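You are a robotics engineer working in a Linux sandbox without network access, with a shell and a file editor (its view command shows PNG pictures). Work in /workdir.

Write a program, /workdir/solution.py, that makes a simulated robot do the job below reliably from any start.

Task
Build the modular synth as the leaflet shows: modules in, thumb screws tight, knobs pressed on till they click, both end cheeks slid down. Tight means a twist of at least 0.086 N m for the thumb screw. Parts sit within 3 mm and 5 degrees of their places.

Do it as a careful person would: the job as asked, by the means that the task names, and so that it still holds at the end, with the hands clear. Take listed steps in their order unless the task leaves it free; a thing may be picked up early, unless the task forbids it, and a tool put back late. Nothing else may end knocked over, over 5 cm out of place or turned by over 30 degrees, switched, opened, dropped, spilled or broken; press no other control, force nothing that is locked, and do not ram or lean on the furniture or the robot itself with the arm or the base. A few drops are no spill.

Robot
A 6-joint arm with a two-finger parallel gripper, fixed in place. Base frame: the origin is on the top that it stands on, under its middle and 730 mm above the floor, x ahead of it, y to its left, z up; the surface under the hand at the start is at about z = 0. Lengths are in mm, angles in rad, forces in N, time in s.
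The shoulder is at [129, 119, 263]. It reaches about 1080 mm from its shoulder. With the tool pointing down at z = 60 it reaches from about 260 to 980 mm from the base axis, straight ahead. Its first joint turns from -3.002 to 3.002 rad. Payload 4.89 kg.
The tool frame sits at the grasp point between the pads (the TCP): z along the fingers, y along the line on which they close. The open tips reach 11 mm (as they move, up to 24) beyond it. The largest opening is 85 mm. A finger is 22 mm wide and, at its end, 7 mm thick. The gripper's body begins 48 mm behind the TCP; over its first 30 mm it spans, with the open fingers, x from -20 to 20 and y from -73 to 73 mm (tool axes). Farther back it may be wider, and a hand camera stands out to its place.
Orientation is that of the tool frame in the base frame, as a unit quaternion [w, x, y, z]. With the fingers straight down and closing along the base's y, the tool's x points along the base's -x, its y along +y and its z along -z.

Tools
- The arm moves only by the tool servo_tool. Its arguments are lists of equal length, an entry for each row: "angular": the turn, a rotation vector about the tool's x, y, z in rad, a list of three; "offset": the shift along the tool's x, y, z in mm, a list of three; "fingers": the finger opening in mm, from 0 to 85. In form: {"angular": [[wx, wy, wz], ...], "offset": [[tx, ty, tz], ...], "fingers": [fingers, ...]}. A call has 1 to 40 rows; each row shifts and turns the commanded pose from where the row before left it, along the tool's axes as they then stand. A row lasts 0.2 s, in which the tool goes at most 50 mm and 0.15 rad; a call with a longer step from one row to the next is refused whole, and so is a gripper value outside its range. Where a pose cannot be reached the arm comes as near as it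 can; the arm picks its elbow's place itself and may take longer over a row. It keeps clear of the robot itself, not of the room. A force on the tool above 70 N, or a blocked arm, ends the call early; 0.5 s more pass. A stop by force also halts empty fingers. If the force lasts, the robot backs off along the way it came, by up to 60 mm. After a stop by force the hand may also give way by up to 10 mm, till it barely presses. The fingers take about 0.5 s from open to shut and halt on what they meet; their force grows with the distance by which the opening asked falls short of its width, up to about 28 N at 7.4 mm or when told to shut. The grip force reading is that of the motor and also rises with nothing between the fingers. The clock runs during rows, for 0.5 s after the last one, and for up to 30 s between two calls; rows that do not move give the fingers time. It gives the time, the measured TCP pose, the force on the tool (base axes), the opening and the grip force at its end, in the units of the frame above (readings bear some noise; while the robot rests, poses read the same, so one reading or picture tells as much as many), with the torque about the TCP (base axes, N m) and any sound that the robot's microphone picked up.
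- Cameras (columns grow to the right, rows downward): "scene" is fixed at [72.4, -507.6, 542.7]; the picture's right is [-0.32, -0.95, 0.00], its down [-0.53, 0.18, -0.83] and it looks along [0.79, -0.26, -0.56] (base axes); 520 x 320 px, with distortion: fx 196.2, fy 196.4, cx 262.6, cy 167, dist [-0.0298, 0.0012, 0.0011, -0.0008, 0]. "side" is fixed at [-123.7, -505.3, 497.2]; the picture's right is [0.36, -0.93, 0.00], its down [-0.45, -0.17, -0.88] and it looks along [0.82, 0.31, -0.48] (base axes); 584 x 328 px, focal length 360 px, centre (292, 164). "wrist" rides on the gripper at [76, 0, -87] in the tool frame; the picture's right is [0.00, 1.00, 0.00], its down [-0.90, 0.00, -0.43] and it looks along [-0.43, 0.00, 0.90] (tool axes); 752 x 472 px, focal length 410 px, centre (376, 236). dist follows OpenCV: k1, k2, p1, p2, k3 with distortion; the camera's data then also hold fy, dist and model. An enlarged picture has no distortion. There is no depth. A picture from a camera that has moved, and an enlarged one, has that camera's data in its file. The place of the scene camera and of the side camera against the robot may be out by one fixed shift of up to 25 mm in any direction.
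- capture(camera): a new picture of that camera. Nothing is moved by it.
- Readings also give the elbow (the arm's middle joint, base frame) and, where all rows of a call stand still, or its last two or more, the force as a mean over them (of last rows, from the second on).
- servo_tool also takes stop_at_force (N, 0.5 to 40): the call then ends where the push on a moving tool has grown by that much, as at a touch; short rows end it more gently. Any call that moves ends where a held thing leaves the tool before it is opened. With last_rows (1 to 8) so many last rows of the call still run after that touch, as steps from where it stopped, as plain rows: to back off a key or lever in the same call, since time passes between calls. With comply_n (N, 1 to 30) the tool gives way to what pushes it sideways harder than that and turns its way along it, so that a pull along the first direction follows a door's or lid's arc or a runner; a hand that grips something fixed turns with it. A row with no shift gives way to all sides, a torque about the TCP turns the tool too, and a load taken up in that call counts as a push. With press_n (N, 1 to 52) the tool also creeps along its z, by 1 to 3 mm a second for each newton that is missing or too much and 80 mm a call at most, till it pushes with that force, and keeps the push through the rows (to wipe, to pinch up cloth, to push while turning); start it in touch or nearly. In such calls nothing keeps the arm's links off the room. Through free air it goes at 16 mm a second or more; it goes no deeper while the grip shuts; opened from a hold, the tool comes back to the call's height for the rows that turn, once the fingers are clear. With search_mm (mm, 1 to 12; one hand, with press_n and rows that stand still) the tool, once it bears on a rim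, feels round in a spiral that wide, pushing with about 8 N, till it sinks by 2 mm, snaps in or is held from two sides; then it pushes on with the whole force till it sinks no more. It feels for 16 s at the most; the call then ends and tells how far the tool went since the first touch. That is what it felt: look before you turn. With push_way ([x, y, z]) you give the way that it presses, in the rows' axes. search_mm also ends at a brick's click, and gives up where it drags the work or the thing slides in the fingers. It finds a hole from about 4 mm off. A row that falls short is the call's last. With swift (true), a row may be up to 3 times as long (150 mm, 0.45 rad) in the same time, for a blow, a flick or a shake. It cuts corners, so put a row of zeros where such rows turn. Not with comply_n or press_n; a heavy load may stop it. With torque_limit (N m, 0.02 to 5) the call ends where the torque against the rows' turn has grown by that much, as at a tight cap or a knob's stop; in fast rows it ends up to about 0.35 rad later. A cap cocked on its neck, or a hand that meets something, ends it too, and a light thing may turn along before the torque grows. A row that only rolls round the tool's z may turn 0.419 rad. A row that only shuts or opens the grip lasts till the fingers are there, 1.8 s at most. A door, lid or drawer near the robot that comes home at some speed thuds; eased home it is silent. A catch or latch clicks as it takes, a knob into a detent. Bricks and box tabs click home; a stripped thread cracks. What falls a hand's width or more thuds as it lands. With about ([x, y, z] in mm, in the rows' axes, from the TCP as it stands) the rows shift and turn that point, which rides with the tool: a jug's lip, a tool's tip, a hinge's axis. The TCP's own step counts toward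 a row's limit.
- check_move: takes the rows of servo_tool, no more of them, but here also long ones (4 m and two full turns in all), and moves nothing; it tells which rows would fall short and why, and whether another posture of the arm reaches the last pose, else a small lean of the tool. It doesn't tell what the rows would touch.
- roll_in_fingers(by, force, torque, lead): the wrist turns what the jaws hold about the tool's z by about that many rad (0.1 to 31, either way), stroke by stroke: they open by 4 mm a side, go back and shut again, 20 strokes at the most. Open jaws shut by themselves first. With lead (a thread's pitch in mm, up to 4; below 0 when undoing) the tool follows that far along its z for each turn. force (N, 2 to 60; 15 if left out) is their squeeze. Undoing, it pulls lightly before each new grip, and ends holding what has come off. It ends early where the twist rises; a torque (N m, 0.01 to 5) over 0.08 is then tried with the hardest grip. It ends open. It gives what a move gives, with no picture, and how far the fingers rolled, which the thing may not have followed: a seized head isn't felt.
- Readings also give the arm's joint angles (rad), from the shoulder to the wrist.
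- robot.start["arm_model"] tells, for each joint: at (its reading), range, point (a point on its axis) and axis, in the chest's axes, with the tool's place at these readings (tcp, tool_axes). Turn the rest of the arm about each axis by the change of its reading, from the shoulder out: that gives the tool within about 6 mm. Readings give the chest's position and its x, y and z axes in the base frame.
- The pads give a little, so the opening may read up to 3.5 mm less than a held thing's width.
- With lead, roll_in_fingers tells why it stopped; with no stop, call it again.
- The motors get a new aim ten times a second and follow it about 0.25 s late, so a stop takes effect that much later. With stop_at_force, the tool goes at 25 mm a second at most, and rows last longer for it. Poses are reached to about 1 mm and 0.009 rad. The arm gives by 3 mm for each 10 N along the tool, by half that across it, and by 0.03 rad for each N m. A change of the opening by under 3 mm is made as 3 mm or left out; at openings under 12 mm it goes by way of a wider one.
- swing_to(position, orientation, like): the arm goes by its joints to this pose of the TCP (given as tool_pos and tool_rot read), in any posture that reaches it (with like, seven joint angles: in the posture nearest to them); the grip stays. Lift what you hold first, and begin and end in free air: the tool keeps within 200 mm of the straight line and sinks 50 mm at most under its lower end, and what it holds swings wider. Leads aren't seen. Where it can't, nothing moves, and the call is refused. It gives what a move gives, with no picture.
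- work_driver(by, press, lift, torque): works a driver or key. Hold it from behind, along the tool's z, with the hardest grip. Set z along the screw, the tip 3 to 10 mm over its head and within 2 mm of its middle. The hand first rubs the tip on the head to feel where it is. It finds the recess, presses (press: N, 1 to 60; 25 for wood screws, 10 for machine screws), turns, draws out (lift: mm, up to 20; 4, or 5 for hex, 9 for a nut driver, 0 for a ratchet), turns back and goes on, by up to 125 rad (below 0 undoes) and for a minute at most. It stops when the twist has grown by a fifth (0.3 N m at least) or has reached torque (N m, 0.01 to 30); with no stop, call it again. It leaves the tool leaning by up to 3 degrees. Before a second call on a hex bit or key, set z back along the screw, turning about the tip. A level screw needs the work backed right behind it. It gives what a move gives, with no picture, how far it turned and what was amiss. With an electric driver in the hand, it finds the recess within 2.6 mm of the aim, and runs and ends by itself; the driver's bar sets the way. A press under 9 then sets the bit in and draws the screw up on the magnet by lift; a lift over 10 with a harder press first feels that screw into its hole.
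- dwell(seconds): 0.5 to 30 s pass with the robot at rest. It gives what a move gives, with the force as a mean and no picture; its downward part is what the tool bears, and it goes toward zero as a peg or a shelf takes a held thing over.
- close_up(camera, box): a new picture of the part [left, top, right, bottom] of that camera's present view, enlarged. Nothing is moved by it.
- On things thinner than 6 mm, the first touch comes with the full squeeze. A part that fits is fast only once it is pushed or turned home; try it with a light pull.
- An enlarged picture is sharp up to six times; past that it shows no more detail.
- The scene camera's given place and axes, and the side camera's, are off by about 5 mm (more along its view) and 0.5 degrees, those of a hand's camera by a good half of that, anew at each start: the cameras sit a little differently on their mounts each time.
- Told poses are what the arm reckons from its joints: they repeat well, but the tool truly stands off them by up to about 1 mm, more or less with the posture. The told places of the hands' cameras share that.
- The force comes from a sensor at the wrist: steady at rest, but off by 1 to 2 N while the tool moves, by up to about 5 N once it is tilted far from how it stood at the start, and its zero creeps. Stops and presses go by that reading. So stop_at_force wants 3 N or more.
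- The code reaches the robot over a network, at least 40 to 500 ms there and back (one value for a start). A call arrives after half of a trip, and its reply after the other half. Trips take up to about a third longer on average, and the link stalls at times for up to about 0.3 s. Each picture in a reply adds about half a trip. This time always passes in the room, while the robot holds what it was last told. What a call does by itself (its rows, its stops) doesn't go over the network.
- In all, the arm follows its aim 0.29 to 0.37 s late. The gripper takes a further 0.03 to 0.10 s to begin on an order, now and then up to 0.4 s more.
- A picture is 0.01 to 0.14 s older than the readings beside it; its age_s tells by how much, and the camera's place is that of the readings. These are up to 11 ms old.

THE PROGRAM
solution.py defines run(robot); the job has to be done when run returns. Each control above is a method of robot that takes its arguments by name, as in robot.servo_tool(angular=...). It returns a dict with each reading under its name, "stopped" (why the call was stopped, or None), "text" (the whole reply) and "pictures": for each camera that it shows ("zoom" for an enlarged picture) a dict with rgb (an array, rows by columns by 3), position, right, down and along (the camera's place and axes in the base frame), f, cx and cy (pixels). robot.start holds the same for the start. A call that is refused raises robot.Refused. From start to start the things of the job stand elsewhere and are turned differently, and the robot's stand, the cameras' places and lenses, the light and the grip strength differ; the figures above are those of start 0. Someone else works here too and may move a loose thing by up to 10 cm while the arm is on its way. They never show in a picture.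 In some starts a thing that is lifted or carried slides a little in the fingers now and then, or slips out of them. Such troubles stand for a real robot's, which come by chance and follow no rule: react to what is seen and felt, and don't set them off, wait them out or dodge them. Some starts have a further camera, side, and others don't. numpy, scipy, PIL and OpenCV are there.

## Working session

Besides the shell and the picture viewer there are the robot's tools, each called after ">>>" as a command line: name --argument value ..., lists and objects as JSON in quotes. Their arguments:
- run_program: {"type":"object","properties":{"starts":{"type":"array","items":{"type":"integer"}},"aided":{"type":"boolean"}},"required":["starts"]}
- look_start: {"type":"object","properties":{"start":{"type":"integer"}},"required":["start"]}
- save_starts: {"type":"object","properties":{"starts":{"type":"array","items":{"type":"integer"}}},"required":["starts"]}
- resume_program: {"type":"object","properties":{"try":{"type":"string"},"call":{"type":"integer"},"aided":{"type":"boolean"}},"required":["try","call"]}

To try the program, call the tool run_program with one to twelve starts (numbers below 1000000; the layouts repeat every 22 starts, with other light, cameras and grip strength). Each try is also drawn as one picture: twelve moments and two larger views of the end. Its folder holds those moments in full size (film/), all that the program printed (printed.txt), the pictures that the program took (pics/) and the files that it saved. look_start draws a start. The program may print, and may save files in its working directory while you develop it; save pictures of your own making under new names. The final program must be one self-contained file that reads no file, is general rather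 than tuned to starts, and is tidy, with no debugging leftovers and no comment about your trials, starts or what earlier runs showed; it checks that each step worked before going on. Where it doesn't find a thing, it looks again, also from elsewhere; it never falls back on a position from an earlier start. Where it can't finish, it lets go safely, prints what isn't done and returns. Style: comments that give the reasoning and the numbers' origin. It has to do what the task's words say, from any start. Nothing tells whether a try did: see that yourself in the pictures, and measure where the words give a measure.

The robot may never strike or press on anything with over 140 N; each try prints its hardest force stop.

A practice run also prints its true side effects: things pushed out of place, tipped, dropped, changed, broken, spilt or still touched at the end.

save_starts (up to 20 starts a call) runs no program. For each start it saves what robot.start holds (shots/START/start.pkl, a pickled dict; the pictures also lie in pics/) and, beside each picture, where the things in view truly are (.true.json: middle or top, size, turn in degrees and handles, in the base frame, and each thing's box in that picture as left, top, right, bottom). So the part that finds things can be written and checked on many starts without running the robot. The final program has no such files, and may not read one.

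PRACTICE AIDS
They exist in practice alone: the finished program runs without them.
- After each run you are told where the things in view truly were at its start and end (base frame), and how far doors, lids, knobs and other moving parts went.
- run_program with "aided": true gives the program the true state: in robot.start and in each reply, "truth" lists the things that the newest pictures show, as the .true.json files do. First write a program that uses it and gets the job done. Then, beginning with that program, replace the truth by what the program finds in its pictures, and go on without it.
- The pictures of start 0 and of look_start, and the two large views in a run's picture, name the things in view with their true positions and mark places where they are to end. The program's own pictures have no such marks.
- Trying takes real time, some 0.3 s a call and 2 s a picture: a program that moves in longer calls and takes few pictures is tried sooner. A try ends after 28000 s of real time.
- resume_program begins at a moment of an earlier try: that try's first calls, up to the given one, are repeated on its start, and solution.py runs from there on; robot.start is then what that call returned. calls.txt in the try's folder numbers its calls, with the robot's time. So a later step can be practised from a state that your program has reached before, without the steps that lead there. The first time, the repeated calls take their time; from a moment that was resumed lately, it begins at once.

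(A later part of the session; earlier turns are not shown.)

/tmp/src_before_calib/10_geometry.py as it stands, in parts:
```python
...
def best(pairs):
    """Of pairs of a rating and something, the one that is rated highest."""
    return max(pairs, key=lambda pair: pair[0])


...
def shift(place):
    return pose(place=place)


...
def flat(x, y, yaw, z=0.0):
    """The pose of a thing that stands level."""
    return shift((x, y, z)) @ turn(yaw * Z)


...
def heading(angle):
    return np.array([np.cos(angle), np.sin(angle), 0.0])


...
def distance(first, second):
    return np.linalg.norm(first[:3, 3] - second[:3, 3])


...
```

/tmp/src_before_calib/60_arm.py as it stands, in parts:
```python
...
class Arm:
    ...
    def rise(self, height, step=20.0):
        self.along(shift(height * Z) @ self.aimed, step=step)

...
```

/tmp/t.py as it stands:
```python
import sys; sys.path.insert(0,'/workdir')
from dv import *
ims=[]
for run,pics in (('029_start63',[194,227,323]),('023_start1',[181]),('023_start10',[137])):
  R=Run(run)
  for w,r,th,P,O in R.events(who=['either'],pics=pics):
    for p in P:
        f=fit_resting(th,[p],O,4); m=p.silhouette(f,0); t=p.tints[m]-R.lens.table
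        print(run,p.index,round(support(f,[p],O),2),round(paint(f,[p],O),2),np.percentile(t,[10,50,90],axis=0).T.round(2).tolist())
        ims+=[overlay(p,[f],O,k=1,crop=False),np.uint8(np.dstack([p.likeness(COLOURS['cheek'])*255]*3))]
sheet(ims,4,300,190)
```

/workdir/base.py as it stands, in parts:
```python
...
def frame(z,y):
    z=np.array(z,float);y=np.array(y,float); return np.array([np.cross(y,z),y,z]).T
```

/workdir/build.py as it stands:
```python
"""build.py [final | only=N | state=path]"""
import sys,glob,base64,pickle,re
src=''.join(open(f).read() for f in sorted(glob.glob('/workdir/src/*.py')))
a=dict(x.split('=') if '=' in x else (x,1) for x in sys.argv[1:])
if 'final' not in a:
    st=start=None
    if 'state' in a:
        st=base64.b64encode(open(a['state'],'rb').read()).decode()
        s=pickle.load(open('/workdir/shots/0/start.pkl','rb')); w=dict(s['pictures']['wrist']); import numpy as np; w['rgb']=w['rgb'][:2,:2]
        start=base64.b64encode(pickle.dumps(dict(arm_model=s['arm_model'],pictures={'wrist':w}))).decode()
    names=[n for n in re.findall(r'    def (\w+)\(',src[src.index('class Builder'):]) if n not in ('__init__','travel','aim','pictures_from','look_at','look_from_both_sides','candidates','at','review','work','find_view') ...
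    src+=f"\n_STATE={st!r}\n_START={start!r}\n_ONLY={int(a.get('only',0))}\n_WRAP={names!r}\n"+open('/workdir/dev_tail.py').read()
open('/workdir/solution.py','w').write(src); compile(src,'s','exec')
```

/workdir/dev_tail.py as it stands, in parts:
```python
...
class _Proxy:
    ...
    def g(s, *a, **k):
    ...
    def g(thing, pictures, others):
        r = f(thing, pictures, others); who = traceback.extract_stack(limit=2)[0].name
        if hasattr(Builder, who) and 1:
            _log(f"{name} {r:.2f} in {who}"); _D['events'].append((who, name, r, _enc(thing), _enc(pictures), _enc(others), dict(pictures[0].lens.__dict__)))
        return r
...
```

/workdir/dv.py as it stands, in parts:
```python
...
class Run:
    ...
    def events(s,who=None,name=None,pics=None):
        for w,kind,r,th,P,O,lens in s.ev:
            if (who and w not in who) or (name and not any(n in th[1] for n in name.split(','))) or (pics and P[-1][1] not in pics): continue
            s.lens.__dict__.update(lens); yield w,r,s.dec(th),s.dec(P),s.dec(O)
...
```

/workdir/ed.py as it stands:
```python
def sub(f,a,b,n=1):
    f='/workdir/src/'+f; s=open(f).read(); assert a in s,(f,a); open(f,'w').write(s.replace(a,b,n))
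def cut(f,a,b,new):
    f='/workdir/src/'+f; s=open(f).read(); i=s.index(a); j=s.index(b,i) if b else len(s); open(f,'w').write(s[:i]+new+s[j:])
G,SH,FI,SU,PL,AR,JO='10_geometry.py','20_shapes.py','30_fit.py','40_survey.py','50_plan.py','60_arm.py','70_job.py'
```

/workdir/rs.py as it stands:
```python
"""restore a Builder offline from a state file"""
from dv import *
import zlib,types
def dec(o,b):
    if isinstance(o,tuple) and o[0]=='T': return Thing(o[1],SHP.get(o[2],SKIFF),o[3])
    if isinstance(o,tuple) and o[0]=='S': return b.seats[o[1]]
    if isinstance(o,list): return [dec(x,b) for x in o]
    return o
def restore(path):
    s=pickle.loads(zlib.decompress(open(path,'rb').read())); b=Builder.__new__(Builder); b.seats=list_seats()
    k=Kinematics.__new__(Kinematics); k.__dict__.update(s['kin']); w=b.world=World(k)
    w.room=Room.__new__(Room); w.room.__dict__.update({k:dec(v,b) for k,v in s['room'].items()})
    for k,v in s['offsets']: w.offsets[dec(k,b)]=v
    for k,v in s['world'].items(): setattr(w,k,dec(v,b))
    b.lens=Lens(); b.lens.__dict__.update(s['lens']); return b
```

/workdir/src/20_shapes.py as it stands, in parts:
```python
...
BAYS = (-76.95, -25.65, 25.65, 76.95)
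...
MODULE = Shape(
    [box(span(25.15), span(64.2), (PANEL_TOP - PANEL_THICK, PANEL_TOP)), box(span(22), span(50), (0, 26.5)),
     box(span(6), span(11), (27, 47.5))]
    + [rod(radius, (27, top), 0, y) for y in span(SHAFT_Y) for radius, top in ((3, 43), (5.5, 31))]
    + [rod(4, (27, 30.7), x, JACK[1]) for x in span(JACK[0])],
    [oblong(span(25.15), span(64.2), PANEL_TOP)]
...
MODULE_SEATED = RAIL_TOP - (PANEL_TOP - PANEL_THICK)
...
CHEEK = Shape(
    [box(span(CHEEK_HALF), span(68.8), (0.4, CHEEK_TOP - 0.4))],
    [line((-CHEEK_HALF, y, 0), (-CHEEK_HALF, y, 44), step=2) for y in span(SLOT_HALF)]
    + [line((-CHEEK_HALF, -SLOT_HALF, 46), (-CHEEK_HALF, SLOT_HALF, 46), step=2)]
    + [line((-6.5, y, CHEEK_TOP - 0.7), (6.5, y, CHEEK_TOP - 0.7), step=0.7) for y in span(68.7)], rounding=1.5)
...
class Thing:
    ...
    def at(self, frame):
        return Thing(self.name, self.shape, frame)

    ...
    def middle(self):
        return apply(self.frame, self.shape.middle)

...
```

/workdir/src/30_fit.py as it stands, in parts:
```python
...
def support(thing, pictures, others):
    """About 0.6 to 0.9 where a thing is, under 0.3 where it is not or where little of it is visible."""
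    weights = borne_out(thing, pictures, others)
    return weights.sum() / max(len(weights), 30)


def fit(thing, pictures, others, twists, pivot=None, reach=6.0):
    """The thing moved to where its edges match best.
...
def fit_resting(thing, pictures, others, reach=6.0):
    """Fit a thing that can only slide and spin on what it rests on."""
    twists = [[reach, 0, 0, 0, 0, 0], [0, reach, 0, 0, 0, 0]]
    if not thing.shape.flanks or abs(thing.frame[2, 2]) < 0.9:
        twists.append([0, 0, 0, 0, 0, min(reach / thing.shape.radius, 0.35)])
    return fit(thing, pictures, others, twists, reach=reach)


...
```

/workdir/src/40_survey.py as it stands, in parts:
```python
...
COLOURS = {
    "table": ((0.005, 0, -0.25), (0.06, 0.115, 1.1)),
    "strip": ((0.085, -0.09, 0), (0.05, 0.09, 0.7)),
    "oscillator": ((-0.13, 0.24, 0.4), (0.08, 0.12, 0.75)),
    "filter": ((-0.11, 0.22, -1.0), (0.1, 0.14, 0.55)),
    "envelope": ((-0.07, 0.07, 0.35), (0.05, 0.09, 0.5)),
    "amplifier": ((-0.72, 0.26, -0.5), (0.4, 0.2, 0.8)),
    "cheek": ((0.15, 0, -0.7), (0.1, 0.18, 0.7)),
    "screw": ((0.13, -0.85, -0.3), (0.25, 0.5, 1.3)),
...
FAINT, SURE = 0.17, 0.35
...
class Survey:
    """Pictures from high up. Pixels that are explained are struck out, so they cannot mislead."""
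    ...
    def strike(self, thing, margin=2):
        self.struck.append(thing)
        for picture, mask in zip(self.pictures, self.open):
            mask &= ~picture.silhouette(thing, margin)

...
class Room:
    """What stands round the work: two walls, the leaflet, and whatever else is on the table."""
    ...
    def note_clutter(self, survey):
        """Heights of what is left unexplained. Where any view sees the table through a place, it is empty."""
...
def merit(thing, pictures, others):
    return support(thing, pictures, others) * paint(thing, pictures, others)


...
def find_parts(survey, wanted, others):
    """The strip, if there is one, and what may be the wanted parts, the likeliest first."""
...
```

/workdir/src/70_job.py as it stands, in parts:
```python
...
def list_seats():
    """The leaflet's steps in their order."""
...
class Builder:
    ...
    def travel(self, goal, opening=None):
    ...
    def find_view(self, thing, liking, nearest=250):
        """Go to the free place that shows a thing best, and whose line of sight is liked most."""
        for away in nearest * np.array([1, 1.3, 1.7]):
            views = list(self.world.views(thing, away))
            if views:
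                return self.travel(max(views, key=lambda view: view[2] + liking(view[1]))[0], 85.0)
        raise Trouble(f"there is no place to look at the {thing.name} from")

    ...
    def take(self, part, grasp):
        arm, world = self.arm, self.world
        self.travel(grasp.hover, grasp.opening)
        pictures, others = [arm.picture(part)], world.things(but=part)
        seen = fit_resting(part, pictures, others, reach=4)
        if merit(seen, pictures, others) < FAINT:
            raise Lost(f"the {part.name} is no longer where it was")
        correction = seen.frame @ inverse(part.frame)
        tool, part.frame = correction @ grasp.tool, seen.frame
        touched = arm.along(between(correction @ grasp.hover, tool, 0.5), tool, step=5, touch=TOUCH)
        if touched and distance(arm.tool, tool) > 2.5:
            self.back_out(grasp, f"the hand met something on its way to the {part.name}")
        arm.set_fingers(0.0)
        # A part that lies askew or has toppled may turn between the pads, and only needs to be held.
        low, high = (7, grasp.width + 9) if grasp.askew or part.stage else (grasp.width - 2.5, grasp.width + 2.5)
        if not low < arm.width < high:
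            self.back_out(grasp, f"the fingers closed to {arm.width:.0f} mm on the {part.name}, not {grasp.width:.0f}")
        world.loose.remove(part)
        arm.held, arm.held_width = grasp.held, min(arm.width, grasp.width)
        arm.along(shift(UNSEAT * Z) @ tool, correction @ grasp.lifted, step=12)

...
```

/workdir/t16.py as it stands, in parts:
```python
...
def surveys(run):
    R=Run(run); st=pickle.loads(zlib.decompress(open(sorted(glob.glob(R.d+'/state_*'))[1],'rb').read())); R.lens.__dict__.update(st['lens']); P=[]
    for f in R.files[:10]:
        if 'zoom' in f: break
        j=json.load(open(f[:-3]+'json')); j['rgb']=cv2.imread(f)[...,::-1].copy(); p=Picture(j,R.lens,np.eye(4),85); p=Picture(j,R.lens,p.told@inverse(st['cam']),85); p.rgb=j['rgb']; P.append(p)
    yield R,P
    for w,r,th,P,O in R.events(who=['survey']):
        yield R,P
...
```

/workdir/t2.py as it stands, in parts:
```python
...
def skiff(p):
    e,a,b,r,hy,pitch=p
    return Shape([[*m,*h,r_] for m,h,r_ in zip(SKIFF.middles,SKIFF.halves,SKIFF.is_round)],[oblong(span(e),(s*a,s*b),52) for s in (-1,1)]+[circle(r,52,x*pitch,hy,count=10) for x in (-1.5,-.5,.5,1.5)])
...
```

```bash
cd /workdir && cat > t46.py <<'EOF'
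from dv import *
import re
for run in sys.argv[1:]:
    R=Run(run); t=open(R.d+'/log.txt').read(); o=[]; n=0
    for w,r,th,P,O in R.events(who=['measure_seated']):
        if th.shape not in (MODULE,CHEEK): continue
        m=re.search(r' p%d .*  -> (-?[\d.]+) TRUE \[[^,]*,[^,]*, ([\d.]+)\]'%P[0].index,t)
        if not m: continue
        n+=1
        if n>9: break
        h=float(m[1]); true=float(m[2])-(50 if th.shape is MODULE else 35); part=th.at(shift(-h*Z)@th.frame); rise=0 if th.shape is MODULE else 4.5
        if run.endswith('60') and h>3: 
            sk=next(x for x in O if x.name=='skiff'); part=min((th.at(sk.frame@flat(x,0,0,MODULE_SEATED)) for x in BAYS),key=lambda g:distance(g.frame,th.frame))
        a=fit(part.at(shift(rise*Z)@part.frame),P,O,[[0,0,rise+3,0,0,0],[.5,0,0,0,0,0],[0,.5,0,0,0,0]],reach=rise+3)
        b=fit_resting(part,P,O,4)
        print(run[-7:],th.name[:3],P[0].index,'true',true,'old',h,'raised',round(a.frame[2,3]-part.frame[2,3],2),round(support(a,P,O),2),'slid',round(np.linalg.norm((b.frame-part.frame)[:2,3]),1),round(support(b,P,O),2),flush=True)
EOF
./py t46.py runs/029_start{57,58,59,60,63,64,65} 2>&1 | tail -70
```

```text
start57 osc 21 true 0.0 old 0.74 raised 0.25 0.81 slid 1.1 0.8
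start57 fil 27 true 0.0 old 0.43 raised 0.59 0.72 slid 0.5 0.71
start57 env 33 true 0.0 old 0.63 raised 0.62 0.83 slid 0.7 0.81
start57 amp 39 true 0.0 old 0.1 raised 0.09 0.84 slid 0.1 0.84
start57 che 146 true 0.0 old 0.57 raised 0.66 0.89 slid 1.6 0.88
start57 che 153 true 0.0 old 0.81 raised 0.82 0.83 slid 1.1 0.81
start58 osc 21 true 0.0 old 0.14 raised 0.15 0.69 slid 0.4 0.68
start58 fil 27 true 0.0 old -0.06 raised -0.08 0.7 slid 0.1 0.71
start58 env 35 true 0.0 old -0.59 raised -0.64 0.73 slid 0.8 0.74
start58 amp 41 true 0.0 old 0.11 raised 0.12 0.82 slid 0.1 0.83
start58 che 172 true 0.0 old -0.07 raised -0.12 0.86 slid 0.1 0.89
start58 che 181 true 0.0 old -0.62 raised -0.62 0.85 slid 0.7 0.81
start59 osc 21 true 0.0 old -0.37 raised -0.45 0.74 slid 0.4 0.73
start59 fil 27 true 0.0 old -0.15 raised -0.47 0.85 slid 0.2 0.83
start59 env 33 true 0.0 old -0.21 raised -0.26 0.8 slid 0.1 0.78
start59 amp 39 true 0.0 old -0.28 raised -0.4 0.83 slid 0.4 0.79
start59 che 136 true 0.0 old -0.55 raised -0.71 0.88 slid 0.6 0.86
start59 che 143 true 0.0 old -0.4 raised -0.41 0.87 slid 0.8 0.84
start60 osc 21 true 0.0 old 0.39 raised 0.15 0.77 slid 0.4 0.81
start60 fil 27 true 0.0 old -0.03 raised -0.02 0.83 slid 0.0 0.83
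start60 env 33 true 0.0 old 3.28 raised 3.28 0.64 slid 2.5 0.86
start60 env 34 true 0.0 old 3.46 raised 3.46 0.63 slid 2.6 0.86
start60 env 35 true 0.0 old 3.33 raised 3.33 0.64 slid 2.4 0.87
start60 env 36 true 0.0 old 3.44 raised 3.44 0.64 slid 2.6 0.87
start60 env 47 true 0.0 old 3.64 raised 3.64 0.64 slid 2.7 0.87
start60 env 48 true 0.0 old 3.67 raised 3.67 0.63 slid 2.6 0.87
start60 env 49 true 0.0 old 3.43 raised 3.43 0.64 slid 2.4 0.87
start63 osc 21 true 0.0 old -1.08 raised -1.19 0.8 slid 1.2 0.71
start63 fil 27 true 0.0 old -0.59 raised -1.41 0.8 slid 0.6 0.74
start63 env 33 true 0.0 old -1.0 raised -1.25 0.75 slid 1.3 0.72
start63 amp 39 true 0.0 old -1.34 raised -1.42 0.77 slid 1.2 0.74
start63 che 213 true 0.0 old 1.04 raised -0.33 0.88 slid 0.6 0.87
start64 osc 21 true 0.0 old -0.31 raised -0.55 0.7 slid 0.2 0.73
start64 fil 27 true 0.0 old -0.44 raised -0.54 0.78 slid 0.7 0.79
start64 env 33 true 0.0 old -0.24 raised -0.24 0.78 slid 0.3 0.79
start64 amp 39 true 0.0 old 0.54 raised 0.55 0.78 slid 0.5 0.78
start64 che 146 true 0.0 old -0.67 raised -0.75 0.89 slid 0.6 0.86
start64 che 153 true 0.0 old -1.0 raised -1.01 0.71 slid 1.0 0.79
start65 osc 20 true 0.0 old 0.11 raised -0.2 0.72 slid 0.2 0.72
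start65 fil 26 true 0.0 old 0.0 raised -0.15 0.76 slid 0.0 0.79
start65 env 44 true 0.0 old -0.01 raised -0.08 0.78 slid 0.0 0.78
start65 amp 50 true 0.0 old -0.13 raised -0.33 0.76 slid 0.4 0.75
start65 che 151 true 0.0 old -0.7 raised -0.81 0.89 slid 0.7 0.85
start65 che 158 true 0.0 old -0.05 raised -0.08 0.85 slid 0.0 0.85
```

```bash
cd /workdir && cat > /tmp/e.py <<'EOF'
from ed import *
sub(JO,'''        if merit(seen, pictures, others) < FAINT:
            world.filled.remove(seat)''','''        if not seat.host:
            # From a slant, a shift looks much like a rise. A module has play, and may nudge the skiff.
            slid = fit_resting(part, pictures, others, 4)
            seen = slid if support(slid, pictures, others) > support(seen, pictures, others) + 0.08 else seen
        if merit(seen, pictures, others) < FAINT:
            world.filled.remove(seat)''')
sub(JO,'''        for away in nearest * np.array([1, 1.3, 1.7]):
            views = list(self.world.views(thing, away))
            if views:
                return self.travel(max(views, key=lambda view: view[2] + liking(view[1]))[0], 85.0)
''','''        # After each mishap another side is preferred a little, in case the view was to blame.
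        side = 0.12 * (self.surveys > 1) * heading(2.4 * self.surveys)
        for away in nearest * np.array([1, 1.3, 1.7]):
            views = [(worth + liking(sight) + side @ sight, tool)
                     for tool, sight, worth in self.world.views(thing, away)]
            if views:
                return self.travel(best(views)[1], 85.0)
''')
EOF
./py /tmp/e.py
cat > t47.py <<'EOF'
from dv import *
C=[((0.15, 0, -0.7), (0.1, 0.18, 0.7)),((0.17,-0.04,-0.85),(0.11,0.2,0.8)),((0.18,-0.03,-0.9),(0.12,0.22,0.9))]
rows=[]
for run in sys.argv[1:]:
    R=Run(run); n=0
    for w,r,th,P,O in R.events(who=['either'],name='cheek'):
        n+=1
        if n>4: break
        o=[]
        for c in C:
            COLOURS['cheek']=c; o.append(max(merit(fit_resting(th,[p],O,3),[p],O) for p in P))
        rows.append([r]+o); print(run[-7:],P[0].index,th.stage,np.array(rows[-1]),flush=True)
print(np.percentile(rows,[0,10,25,50,75],axis=0))
EOF
./py t47.py runs/029_start* runs/027_start* | tail -75
```

```text
start57 137 0 [0.59 0.59 0.64 0.64]
start57 140 0 [0.74 0.74 0.8  0.8 ]
start57 147 0 [0.54 0.54 0.75 0.76]
start58 148 0 [0.52 0.52 0.69 0.71]
start58 160 2 [0.67 0.67 0.64 0.66]
start58 163 1 [0.5  0.5  0.69 0.71]
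start58 166 0 [0.53 0.53 0.72 0.73]
start59 130 0 [0.54 0.54 0.7  0.72]
start59 137 0 [0.7  0.7  0.84 0.83]
start61 257 0 [0.61 0.61 0.67 0.67]
start61 264 0 [0.57 0.57 0.71 0.72]
start63 174 2 [0.45 0.45 0.72 0.75]
start63 177 1 [0.54 0.54 0.66 0.68]
start63 180 0 [0.39 0.39 0.51 0.54]
start63 193 0 [0.22 0.22 0.49 0.52]
start64 140 0 [0.61 0.6  0.71 0.71]
start64 147 0 [0.6  0.6  0.77 0.79]
start65 143 0 [0.53 0.53 0.63 0.65]
start65 152 0 [0.53 0.53 0.76 0.78]
start67 133 0 [0.36 0.36 0.56 0.58]
start67 140 0 [0.57 0.57 0.8  0.81]
start68 129 0 [0.68 0.68 0.72 0.72]
start68 136 0 [0.56 0.56 0.68 0.69]
start45 159 0 [0.5  0.5  0.72 0.74]
start45 166 0 [0.71 0.71 0.8  0.8 ]
start46 135 0 [0.72 0.72 0.75 0.75]
start46 142 0 [0.63 0.63 0.76 0.77]
start48 130 0 [0.56 0.56 0.77 0.78]
start48 137 0 [0.65 0.65 0.78 0.78]
start49 154 0 [0.5  0.46 0.63 0.64]
start49 161 0 [0.47 0.46 0.65 0.68]
start51 152 0 [0.41 0.41 0.61 0.64]
start51 159 0 [0.58 0.58 0.66 0.67]
start52 143 0 [0.47 0.47 0.69 0.71]
start52 150 0 [0.54 0.55 0.65 0.65]
start53 195 0 [0.53 0.53 0.66 0.69]
start53 202 0 [0.51 0.51 0.71 0.73]
start54 168 0 [0.47 0.47 0.71 0.72]
start54 175 0 [0.69 0.69 0.74 0.74]
start55 141 0 [0.68 0.68 0.82 0.82]
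start55 148 0 [0.45 0.45 0.64 0.67]
[[0.22 0.22 0.49 0.52]
 [0.45 0.45 0.63 0.64]
 [0.5  0.5  0.65 0.67]
 [0.54 0.54 0.71 0.72]
 [0.61 0.61 0.75 0.76]]
```

```bash
cd /workdir && cat > /tmp/e.py <<'EOF'
from ed import *
sub(SU,'"cheek": ((0.15, 0, -0.7), (0.1, 0.18, 0.7)),','"cheek": ((0.17, -0.04, -0.85), (0.11, 0.2, 0.8)),')
EOF
./py /tmp/e.py
cat > t34.py <<'EOF'
# whole survey offline on the first pictures of a run, against the run's first true places
from t16 import *
from rs import restore
for run in sys.argv[1:]:
    R,P=next(surveys(run)); W=restore(sorted(glob.glob(R.d+'/state_*'))[1]).world; t0=time.time()
    S=Survey(P); room=Room(S); S.strike(W.skiff); strip,parts=find_parts(S,[s.name for s in list_seats()],[room.leaflet,W.skiff]); room.note_clutter(S)
    old=[p for p in W.loose]
    new=[f"{p.name}{p.middle[:2].round()}s{p.stage}" for p in parts if p.name!='oscillator' and not any(o.name==p.name and np.linalg.norm(o.middle-p.middle)<8 for o in old)]
    gone=[f"{p.name}{p.middle[:2].round()}" for p in old if not any(o.name==p.name and np.linalg.norm(o.middle-p.middle)<8 for o in parts)]
    print(run[-7:],len(parts),bool(strip),bool(W.strip),dict(collections.Counter(p.name[:3] for p in parts)),'NEW',new,'GONE',gone,f'{time.time()-t0:.0f}s',flush=True)
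EOF
(./py t34.py runs/029_start{57,58,59,60,61,63,64,65,67,68} > /tmp/a.txt 2>&1 &  ./py t34.py runs/027_start{45,46,47,48,49,50,51,52,53,54,55} > /tmp/b.txt 2>&1; wait); cat /tmp/a.txt /tmp/b.txt
```

```text
start57 22 True True {'che': 2, 'osc': 1, 'red': 4, 'yel': 2, 'env': 1, 'whi': 4, 'amp': 1, 'blu': 2, 'scr': 4, 'fil': 1} NEW [] GONE [] 22s
start58 20 True True {'osc': 1, 'env': 1, 'whi': 4, 'che': 2, 'red': 2, 'yel': 2, 'blu': 2, 'scr': 4, 'amp': 1, 'fil': 1} NEW [] GONE [] 19s
start59 20 True True {'che': 2, 'red': 2, 'osc': 1, 'env': 1, 'whi': 4, 'yel': 2, 'blu': 2, 'scr': 4, 'fil': 1, 'amp': 1} NEW [] GONE [] 21s
start60 21 True True {'osc': 1, 'che': 2, 'red': 3, 'yel': 2, 'whi': 4, 'env': 1, 'amp': 1, 'blu': 2, 'fil': 1, 'scr': 4} NEW [] GONE [] 20s
start61 20 True True {'env': 1, 'osc': 1, 'red': 2, 'che': 2, 'blu': 2, 'whi': 4, 'scr': 4, 'yel': 2, 'amp': 1, 'fil': 1} NEW [] GONE [] 32s
start63 20 True True {'osc': 1, 'red': 2, 'whi': 4, 'blu': 2, 'che': 2, 'env': 1, 'yel': 2, 'fil': 1, 'scr': 4, 'amp': 1} NEW [] GONE [] 20s
start64 20 True True {'che': 2, 'osc': 1, 'red': 2, 'blu': 2, 'yel': 2, 'env': 1, 'whi': 4, 'amp': 1, 'scr': 4, 'fil': 1} NEW [] GONE [] 21s
start65 22 True True {'che': 2, 'yel': 2, 'red': 4, 'osc': 1, 'scr': 4, 'blu': 2, 'env': 1, 'whi': 4, 'fil': 1, 'amp': 1} NEW [] GONE [] 22s
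start67 22 True True {'che': 2, 'osc': 1, 'whi': 4, 'red': 4, 'env': 1, 'amp': 1, 'yel': 2, 'blu': 2, 'scr': 4, 'fil': 1} NEW [] GONE [] 22s
start68 21 True True {'osc': 1, 'che': 2, 'env': 1, 'red': 3, 'yel': 2, 'whi': 4, 'blu': 2, 'scr': 4, 'amp': 1, 'fil': 1} NEW [] GONE [] 20s
start45 22 True True {'che': 2, 'whi': 4, 'red': 4, 'yel': 2, 'blu': 2, 'osc': 1, 'amp': 1, 'env': 1, 'scr': 4, 'fil': 1} NEW [] GONE [] 22s
start46 20 True True {'che': 2, 'blu': 2, 'osc': 1, 'env': 1, 'red': 2, 'whi': 4, 'yel': 2, 'scr': 4, 'amp': 1, 'fil': 1} NEW [] GONE [] 21s
start47 22 True True {'che': 2, 'osc': 1, 'whi': 4, 'blu': 2, 'yel': 2, 'env': 1, 'red': 4, 'scr': 4, 'fil': 1, 'amp': 1} NEW [] GONE [] 20s
start48 20 True True {'che': 2, 'whi': 4, 'red': 2, 'osc': 1, 'yel': 2, 'blu': 2, 'env': 1, 'scr': 4, 'amp': 1, 'fil': 1} NEW [] GONE [] 21s
start49 21 True True {'che': 2, 'osc': 1, 'whi': 4, 'red': 3, 'yel': 2, 'env': 1, 'blu': 2, 'scr': 4, 'amp': 1, 'fil': 1} NEW [] GONE [] 20s
start50 20 True True {'osc': 1, 'che': 2, 'red': 2, 'whi': 4, 'env': 1, 'yel': 2, 'amp': 1, 'blu': 2, 'scr': 4, 'fil': 1} NEW [] GONE [] 21s
start51 22 True True {'che': 2, 'osc': 1, 'whi': 4, 'red': 4, 'blu': 2, 'yel': 2, 'env': 1, 'scr': 4, 'amp': 1, 'fil': 1} NEW [] GONE [] 21s
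start52 21 True True {'osc': 1, 'red': 3, 'amp': 1, 'blu': 2, 'yel': 2, 'che': 2, 'env': 1, 'scr': 4, 'whi': 4, 'fil': 1} NEW [] GONE [] 21s
start53 20 True True {'osc': 1, 'yel': 2, 'env': 1, 'red': 2, 'blu': 2, 'scr': 4, 'whi': 4, 'che': 2, 'amp': 1, 'fil': 1} NEW [] GONE [] 22s
start54 22 True True {'che': 2, 'red': 4, 'yel': 2, 'scr': 4, 'whi': 4, 'env': 1, 'osc': 1, 'blu': 2, 'amp': 1, 'fil': 1} NEW ['red knob[ 107. -305.]s1', 'red knob[ 111. -250.]s1', 'white knob[ 173. -287.]s1'] GONE ['white knob[ 278. -281.]', 'red knob[  46. -310.]', 'red knob[  47. -256.]'] 21s
start55 20 True True {'che': 2, 'red': 2, 'whi': 4, 'osc': 1, 'yel': 2, 'env': 1, 'scr': 4, 'blu': 2, 'amp': 1, 'fil': 1} NEW ['white knob[ 231. -282.]s1'] GONE ['white knob[  71. -287.]'] 20s
```

```bash
cd /workdir && for t in t7 t20 t31 t33 t13 t22 t41; do echo "== $t"; head -c 700 $t.py; echo; done; ./py lint.py | grep -v 'shadow' | head
```

```text
== t7
# planner test on stored worlds
from dv import *
SH=lambda n: MODULE if n in MODULES else CHEEK if n=='cheek' else SCREW if n=='screw' else KNOB
def world_of(s):
    d=pickle.load(open(f'data/world{s}.pkl','rb')); st=pickle.load(open(f'shots/{s}/start.pkl','rb'))
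    W=World(Kinematics(st)); R=Room.__new__(Room); R.far,R.side,R.bare,R.heights=d['far'],d['side'],d['bare'],d['heights']; R.leaflet=Thing('leaflet',LEAFLET,d['leaflet'])
    R.heights=cv2.resize(R.heights,level(0,2).shape[1::-1],interpolation=cv2.INTER_NEAREST); R.heights[143:]=0; R.heights[98:,12:]=np.minimum(R.heights[98:,12:],42)
    W.room=R; W.skiff=Thing('skiff',SKIFF,d['skiff']); W.strip=Thing('strip',STRIP,d['strip']); W.l
== t20
# planner test on first states of runs
import t7
from rs import *
src=open('t7.py').read()
def world_of(run):
    W=restore(sorted(glob.glob(f'runs/{run}/state_*'))[1]).world; W.filled=[]; W.offsets.clear(); return W
exec(src[src.index("if __name__"):].replace('map(int,sys.argv[1:])','sys.argv[1:]'))

== t31
from t27 import *
import t23
for name,get_ in [('56',lambda:load_case('027_start56',122,['either'])[:3]),('49',lambda:load_case('027_start49',79,['inspect'])[:3])]+[(f,lambda f=f:t23.case(f)) for f in sorted(glob.glob('data/hard_*'))]:
  for c in (1,.4):
    W,part,seat=get_(); W.caution=c; t0=time.time(); n=len(list(itertools.islice(W.any_grasps(part),50))); p0=part.middle
    r=solve(W,part,seat,t23.seats if name[0]=='d' else list_seats()); print(name,c,seat.label,p0,n,r,f'{time.time()-t0:.0f}s',flush=True)
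    if 'ok' in r: break

== t33
from t22 import *
seats=list_seats()
b=restore('runs/027_start50/state_0271_build.pkl'); W=b.world; seats=b.seats; seat=seats[7]; W.loose=[p for p in W.loose if p.name!='screw']
rng=np.random.default_rng(1); sk=W.skiff.frame; n=0
while n<int(sys.argv[1]):
    name=rng.choice(['screw','red knob']); shape=SH(name); rest=RESTS[shape][rng.integers(len(RESTS[shape]))][0]
    k=7 if name=='screw' else int(rng.integers(8,16)); W.filled=seats[:k]; seat=seats[k]; name=seat.name
    x,y,_=apply(sk,(rng.uniform(-100,100),rng.uniform(-60,60),0)); loose=list(W.loose); W.loose=[p for p in loose if p.name!=name]
    part=Thing(name,shape,flat(x,y,rng.uniform(0,6.3),floor_at(x,y,W.things()))@rest)
    gap=m
== t13
# odd rests: offline planner test
from t7 import *
rng=np.random.default_rng(int(sys.argv[1]))
for s in map(int,sys.argv[1:]):
    W=world_of(s); out=[]; seats=list_seats(); home=HUB
    for seat in seats:
        part=next((p for p in W.loose if p.name==seat.name),None)
        if part is None: W.filled.append(seat); continue
        if rng.random()<(.6 if seat.shape is not KNOB else .35):
            st=rng.integers(1,len(RESTS[part.shape])); rest=RESTS[part.shape][st][rng.integers(len(RESTS[part.shape][st]))]
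            for k in range(30):
                cand=part.at(flat(*part.bulk[:2]+rng.normal(0,8+2*k,2),rng.uniform(0,6.3))@rest)
                if all(o.gap(cand.points).min()>1 for
== t22
# moved parts: offline planner test. t22.py seed n worlds...
from t7 import *
from rs import restore
import t7
def get(s):
    if s.isdigit(): return t7.world_of(int(s))
    W=restore(sorted(glob.glob(f'runs/{s}/state_*'))[1]).world; W.filled=[]; W.offsets.clear(); return W
def solve(W,part,seat,seats):
    place=W.place_of(seat); tag=''
    for k in range(6):
        g=W.direct_grasp(part,place)
        if g: return tag+'ok'
        p=part; plan=W.relay(p,place)
        if not plan:
            for o in W.blockers(part,place):
                st=next((x for x in seats if x.name==o.name and x not in W.filled),None); plan=st and W.relay(o,W.place_of(st))
                if plan: p=o; tag+='B'
== t41
from dv import *
ims=[]
for run,pics in (('024_start37',[28,50]),('029_start66',[34,57,70,46,134,146]),('029_start62',[46,72])):
  R=Run(run)
  for w,r,th,P,O in R.events(who=['either'],pics=pics):
    res=[]
    for st,rests in enumerate(RESTS[MODULE]):
        for rest in rests:
            yaw=np.arctan2(th.frame[1,1],th.frame[0,1])-np.pi/2
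            g=Thing(th.name,MODULE,flat(*th.bulk[:2],yaw)@rest)
            m,f=either_end(fit_resting(g,P,O,10),P,O); res.append((m,f))
    print(run,P[0].index,' '.join(f'{m:.2f}/{support(f,P,O):.2f}/{evidence(f,P,O):.0f}' for m,f in res))
    m,f=best(res[1:]); ims.append(label(overlay(P[0],[f],O,k=1,crop=False),f'{m:.2f} s{f.stage} sup {support(f,P
unused in strike {'mask'}
unused in __init__ {'mask'}
never used run
120 2150
```

```bash
cd /workdir && (timeout 400 ./py t7.py 0 1 2 3 4 5 6 7 8 9 10 11 12 > /tmp/a.txt 2>&1 & (timeout 200 ./py t20.py 029_start57 029_start61 029_start63 027_start45 027_start49 027_start56; timeout 200 ./py t33.py 10) > /tmp/b.txt 2>&1; wait); cut -c1-260 /tmp/a.txt; cut -c1-260 /tmp/b.txt
```

```text
0 osc:0 fil:6 env:0 amp:0 scr:54 scr:12e>54 scr:45>54 scr:24>54 red:0 red:6 yel:0 yel:0 blu:6 blu:25a>0(6s) whi:24 whi:6 che:0 che:0 20
1 osc:0 fil:37a>0 env:0 amp:0 scr:24>54 scr:45 scr:24e>54 scr:54 red:0 red:40a>0(4s) yel:0 yel:0 blu:0 blu:0 whi:0 whi:0 che:12 che:24 20
2 osc:0 fil:54 env:6 amp:0 scr:14ae>54(4s) scr:45 scr:35>54 scr:35>54 red:0 red:0 yel:0 yel:0 blu:0 blu:0 whi:36a>0(6s) whi:0 che:0 che:0 22
3 osc:0 fil:24 env:0 amp:0 scr:35>54 scr:24>54 scr:24e>54 scr:54e>54 red:0 red:0 yel:0 yel:35 blu:6 blu:12 whi:45 whi:0 che:35a>0 che:0 17
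4 osc:0 fil:0 env:0 amp:0 scr:54 scr:35>54 scr:24>54 scr:18a>54(5s) red:0 red:0 yel:24 yel:0 blu:24 blu:0 whi:0 whi:0 che:0 che:0 17
5 osc:0 fil:24a>0(4s) env:0 amp:0 scr:45e>54 scr:45 scr:24>54 scr:24ae>54 red:0 red:24 yel:0 yel:12 blu:0 blu:0 whi:0 whi:0 che:6 che:0 20
6 osc:0 fil:35a>0 env:35a>0 amp:0 scr:35>54 scr:24e>54 scr:45>54 scr:24>54 red:35 red:0 yel:0 yel:0 blu:0 blu:0 whi:0 whi:0 che:0 che:0 23
7 osc:0 fil:0 env:0 amp:0 scr:35a>54 scr:54e>54 scr:45 scr:35>54 red:0 red:37a>0(4s) yel:0 yel:0 blu:0 blu:12 whi:0 whi:0 che:12 che:0 19
8 osc:0 fil:12 env:0 amp:0 scr:24>54 scr:54 scr:54e>54 scr:24>54 red:0 red:35 yel:12 yel:0 blu:0 blu:0 whi:0 whi:0 che:0 che:0 14
9 osc:0 fil:0 env:45a>0 amp:0 scr:0 scr:54e>54 scr:54e>54 scr:45e>54 red:6 red:6 yel:0 yel:24 blu:6 blu:0 whi:0 whi:6 che:0 che:0 16
10 osc:0 fil:24 env:0 amp:35 scr:0 scr:12>54 scr:45>54 scr:12e>54 red:6 red:0 yel:0 yel:35 blu:0 blu:0 whi:0 whi:0 che:0 che:0 15
11 osc:0 fil:0 env:12 amp:0 scr:54 scr:24>54 scr:24>54 scr:35e>54 red:0 red:24 yel:0 yel:0 blu:24 blu:6 whi:0 whi:24 che:0 che:0 13
12 osc:0 fil:0 env:45a>0 amp:0 scr:12>54 scr:54 scr:54 scr:35>54 red:24 red:0 yel:0 yel:0 blu:12 blu:6 whi:24 whi:0 che:0 che:0 12
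029_start57 osc:none fil:12 env:6 amp:0 scr:24>54 scr:54 scr:54e>54 scr:45e>54 red:24 red:0 yel:0 yel:0 blu:12 blu:0 whi:0 whi:0 che:14a>0 che:0 17
029_start61 osc:none fil:35a>0 env:35a>0 amp:0 scr:54 scr:45 scr:54e>54 scr:35>54 red:12 red:0 yel:0 yel:0 blu:24 blu:0 whi:24 whi:0 che:0 che:0 17
029_start63 osc:none fil:0 env:54 amp:0 scr:12>45 scr:54e>45 scr:24>45 scr:24>45 red:12 red:0 yel:0 yel:22a>0(7s) blu:0 blu:0 whi:6 whi:24 che:6 che:6 20
027_start45 osc:none fil:37a>0 env:0 amp:0 scr:45 scr:24>54 scr:24e>54 scr:54 red:0 red:40a>0(5s) yel:0 yel:0 blu:0 blu:0 whi:0 whi:0 che:12 che:24 20
027_start49 osc:none fil:24a>0 env:12 amp:0 scr:45e>54 scr:45 scr:24>54 scr:24ae>54 red:0 red:24 yel:12 yel:0 blu:0 blu:0 whi:0 whi:0 che:6 che:0 19
027_start56 osc:none fil:0 env:54a>0 amp:0 scr:54 scr:54 scr:12>54 scr:35>54 red:0 red:24 yel:0 yel:0 blu:12 blu:6 whi:24 whi:0 che:0 che:0 15
thumb screw of the amplifier [ 90.05 -42.47  66.06] 1 >ok 2s
thumb screw of the amplifier [-19.92  42.52  61.76] 0 a>ok 4s
rear red knob [50.71  4.71 63.32] 1 a>ok 4s
thumb screw of the amplifier [ 2.27 56.61 61.72] 0 ok 0s
thumb screw of the amplifier [  3.17 -45.87  66.04] 1 >ok 2s
thumb screw of the amplifier [-53.45  40.72  61.74] 0 ok 0s
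thumb screw of the amplifier [ 57.37 -36.78  66.01] 1 >ok 3s
thumb screw of the amplifier [-80.25  38.68  61.76] 0 a>ok 3s
front yellow knob [83.77 39.44 62.37] 0 ok 0s
thumb screw of the amplifier [ 38.22 -38.34  66.04] 1 >ok 3s
```

```bash
cd /workdir && python build.py && rm -rf v/src_030 && cp -r src v/src_030
```

```text
(no output)
```

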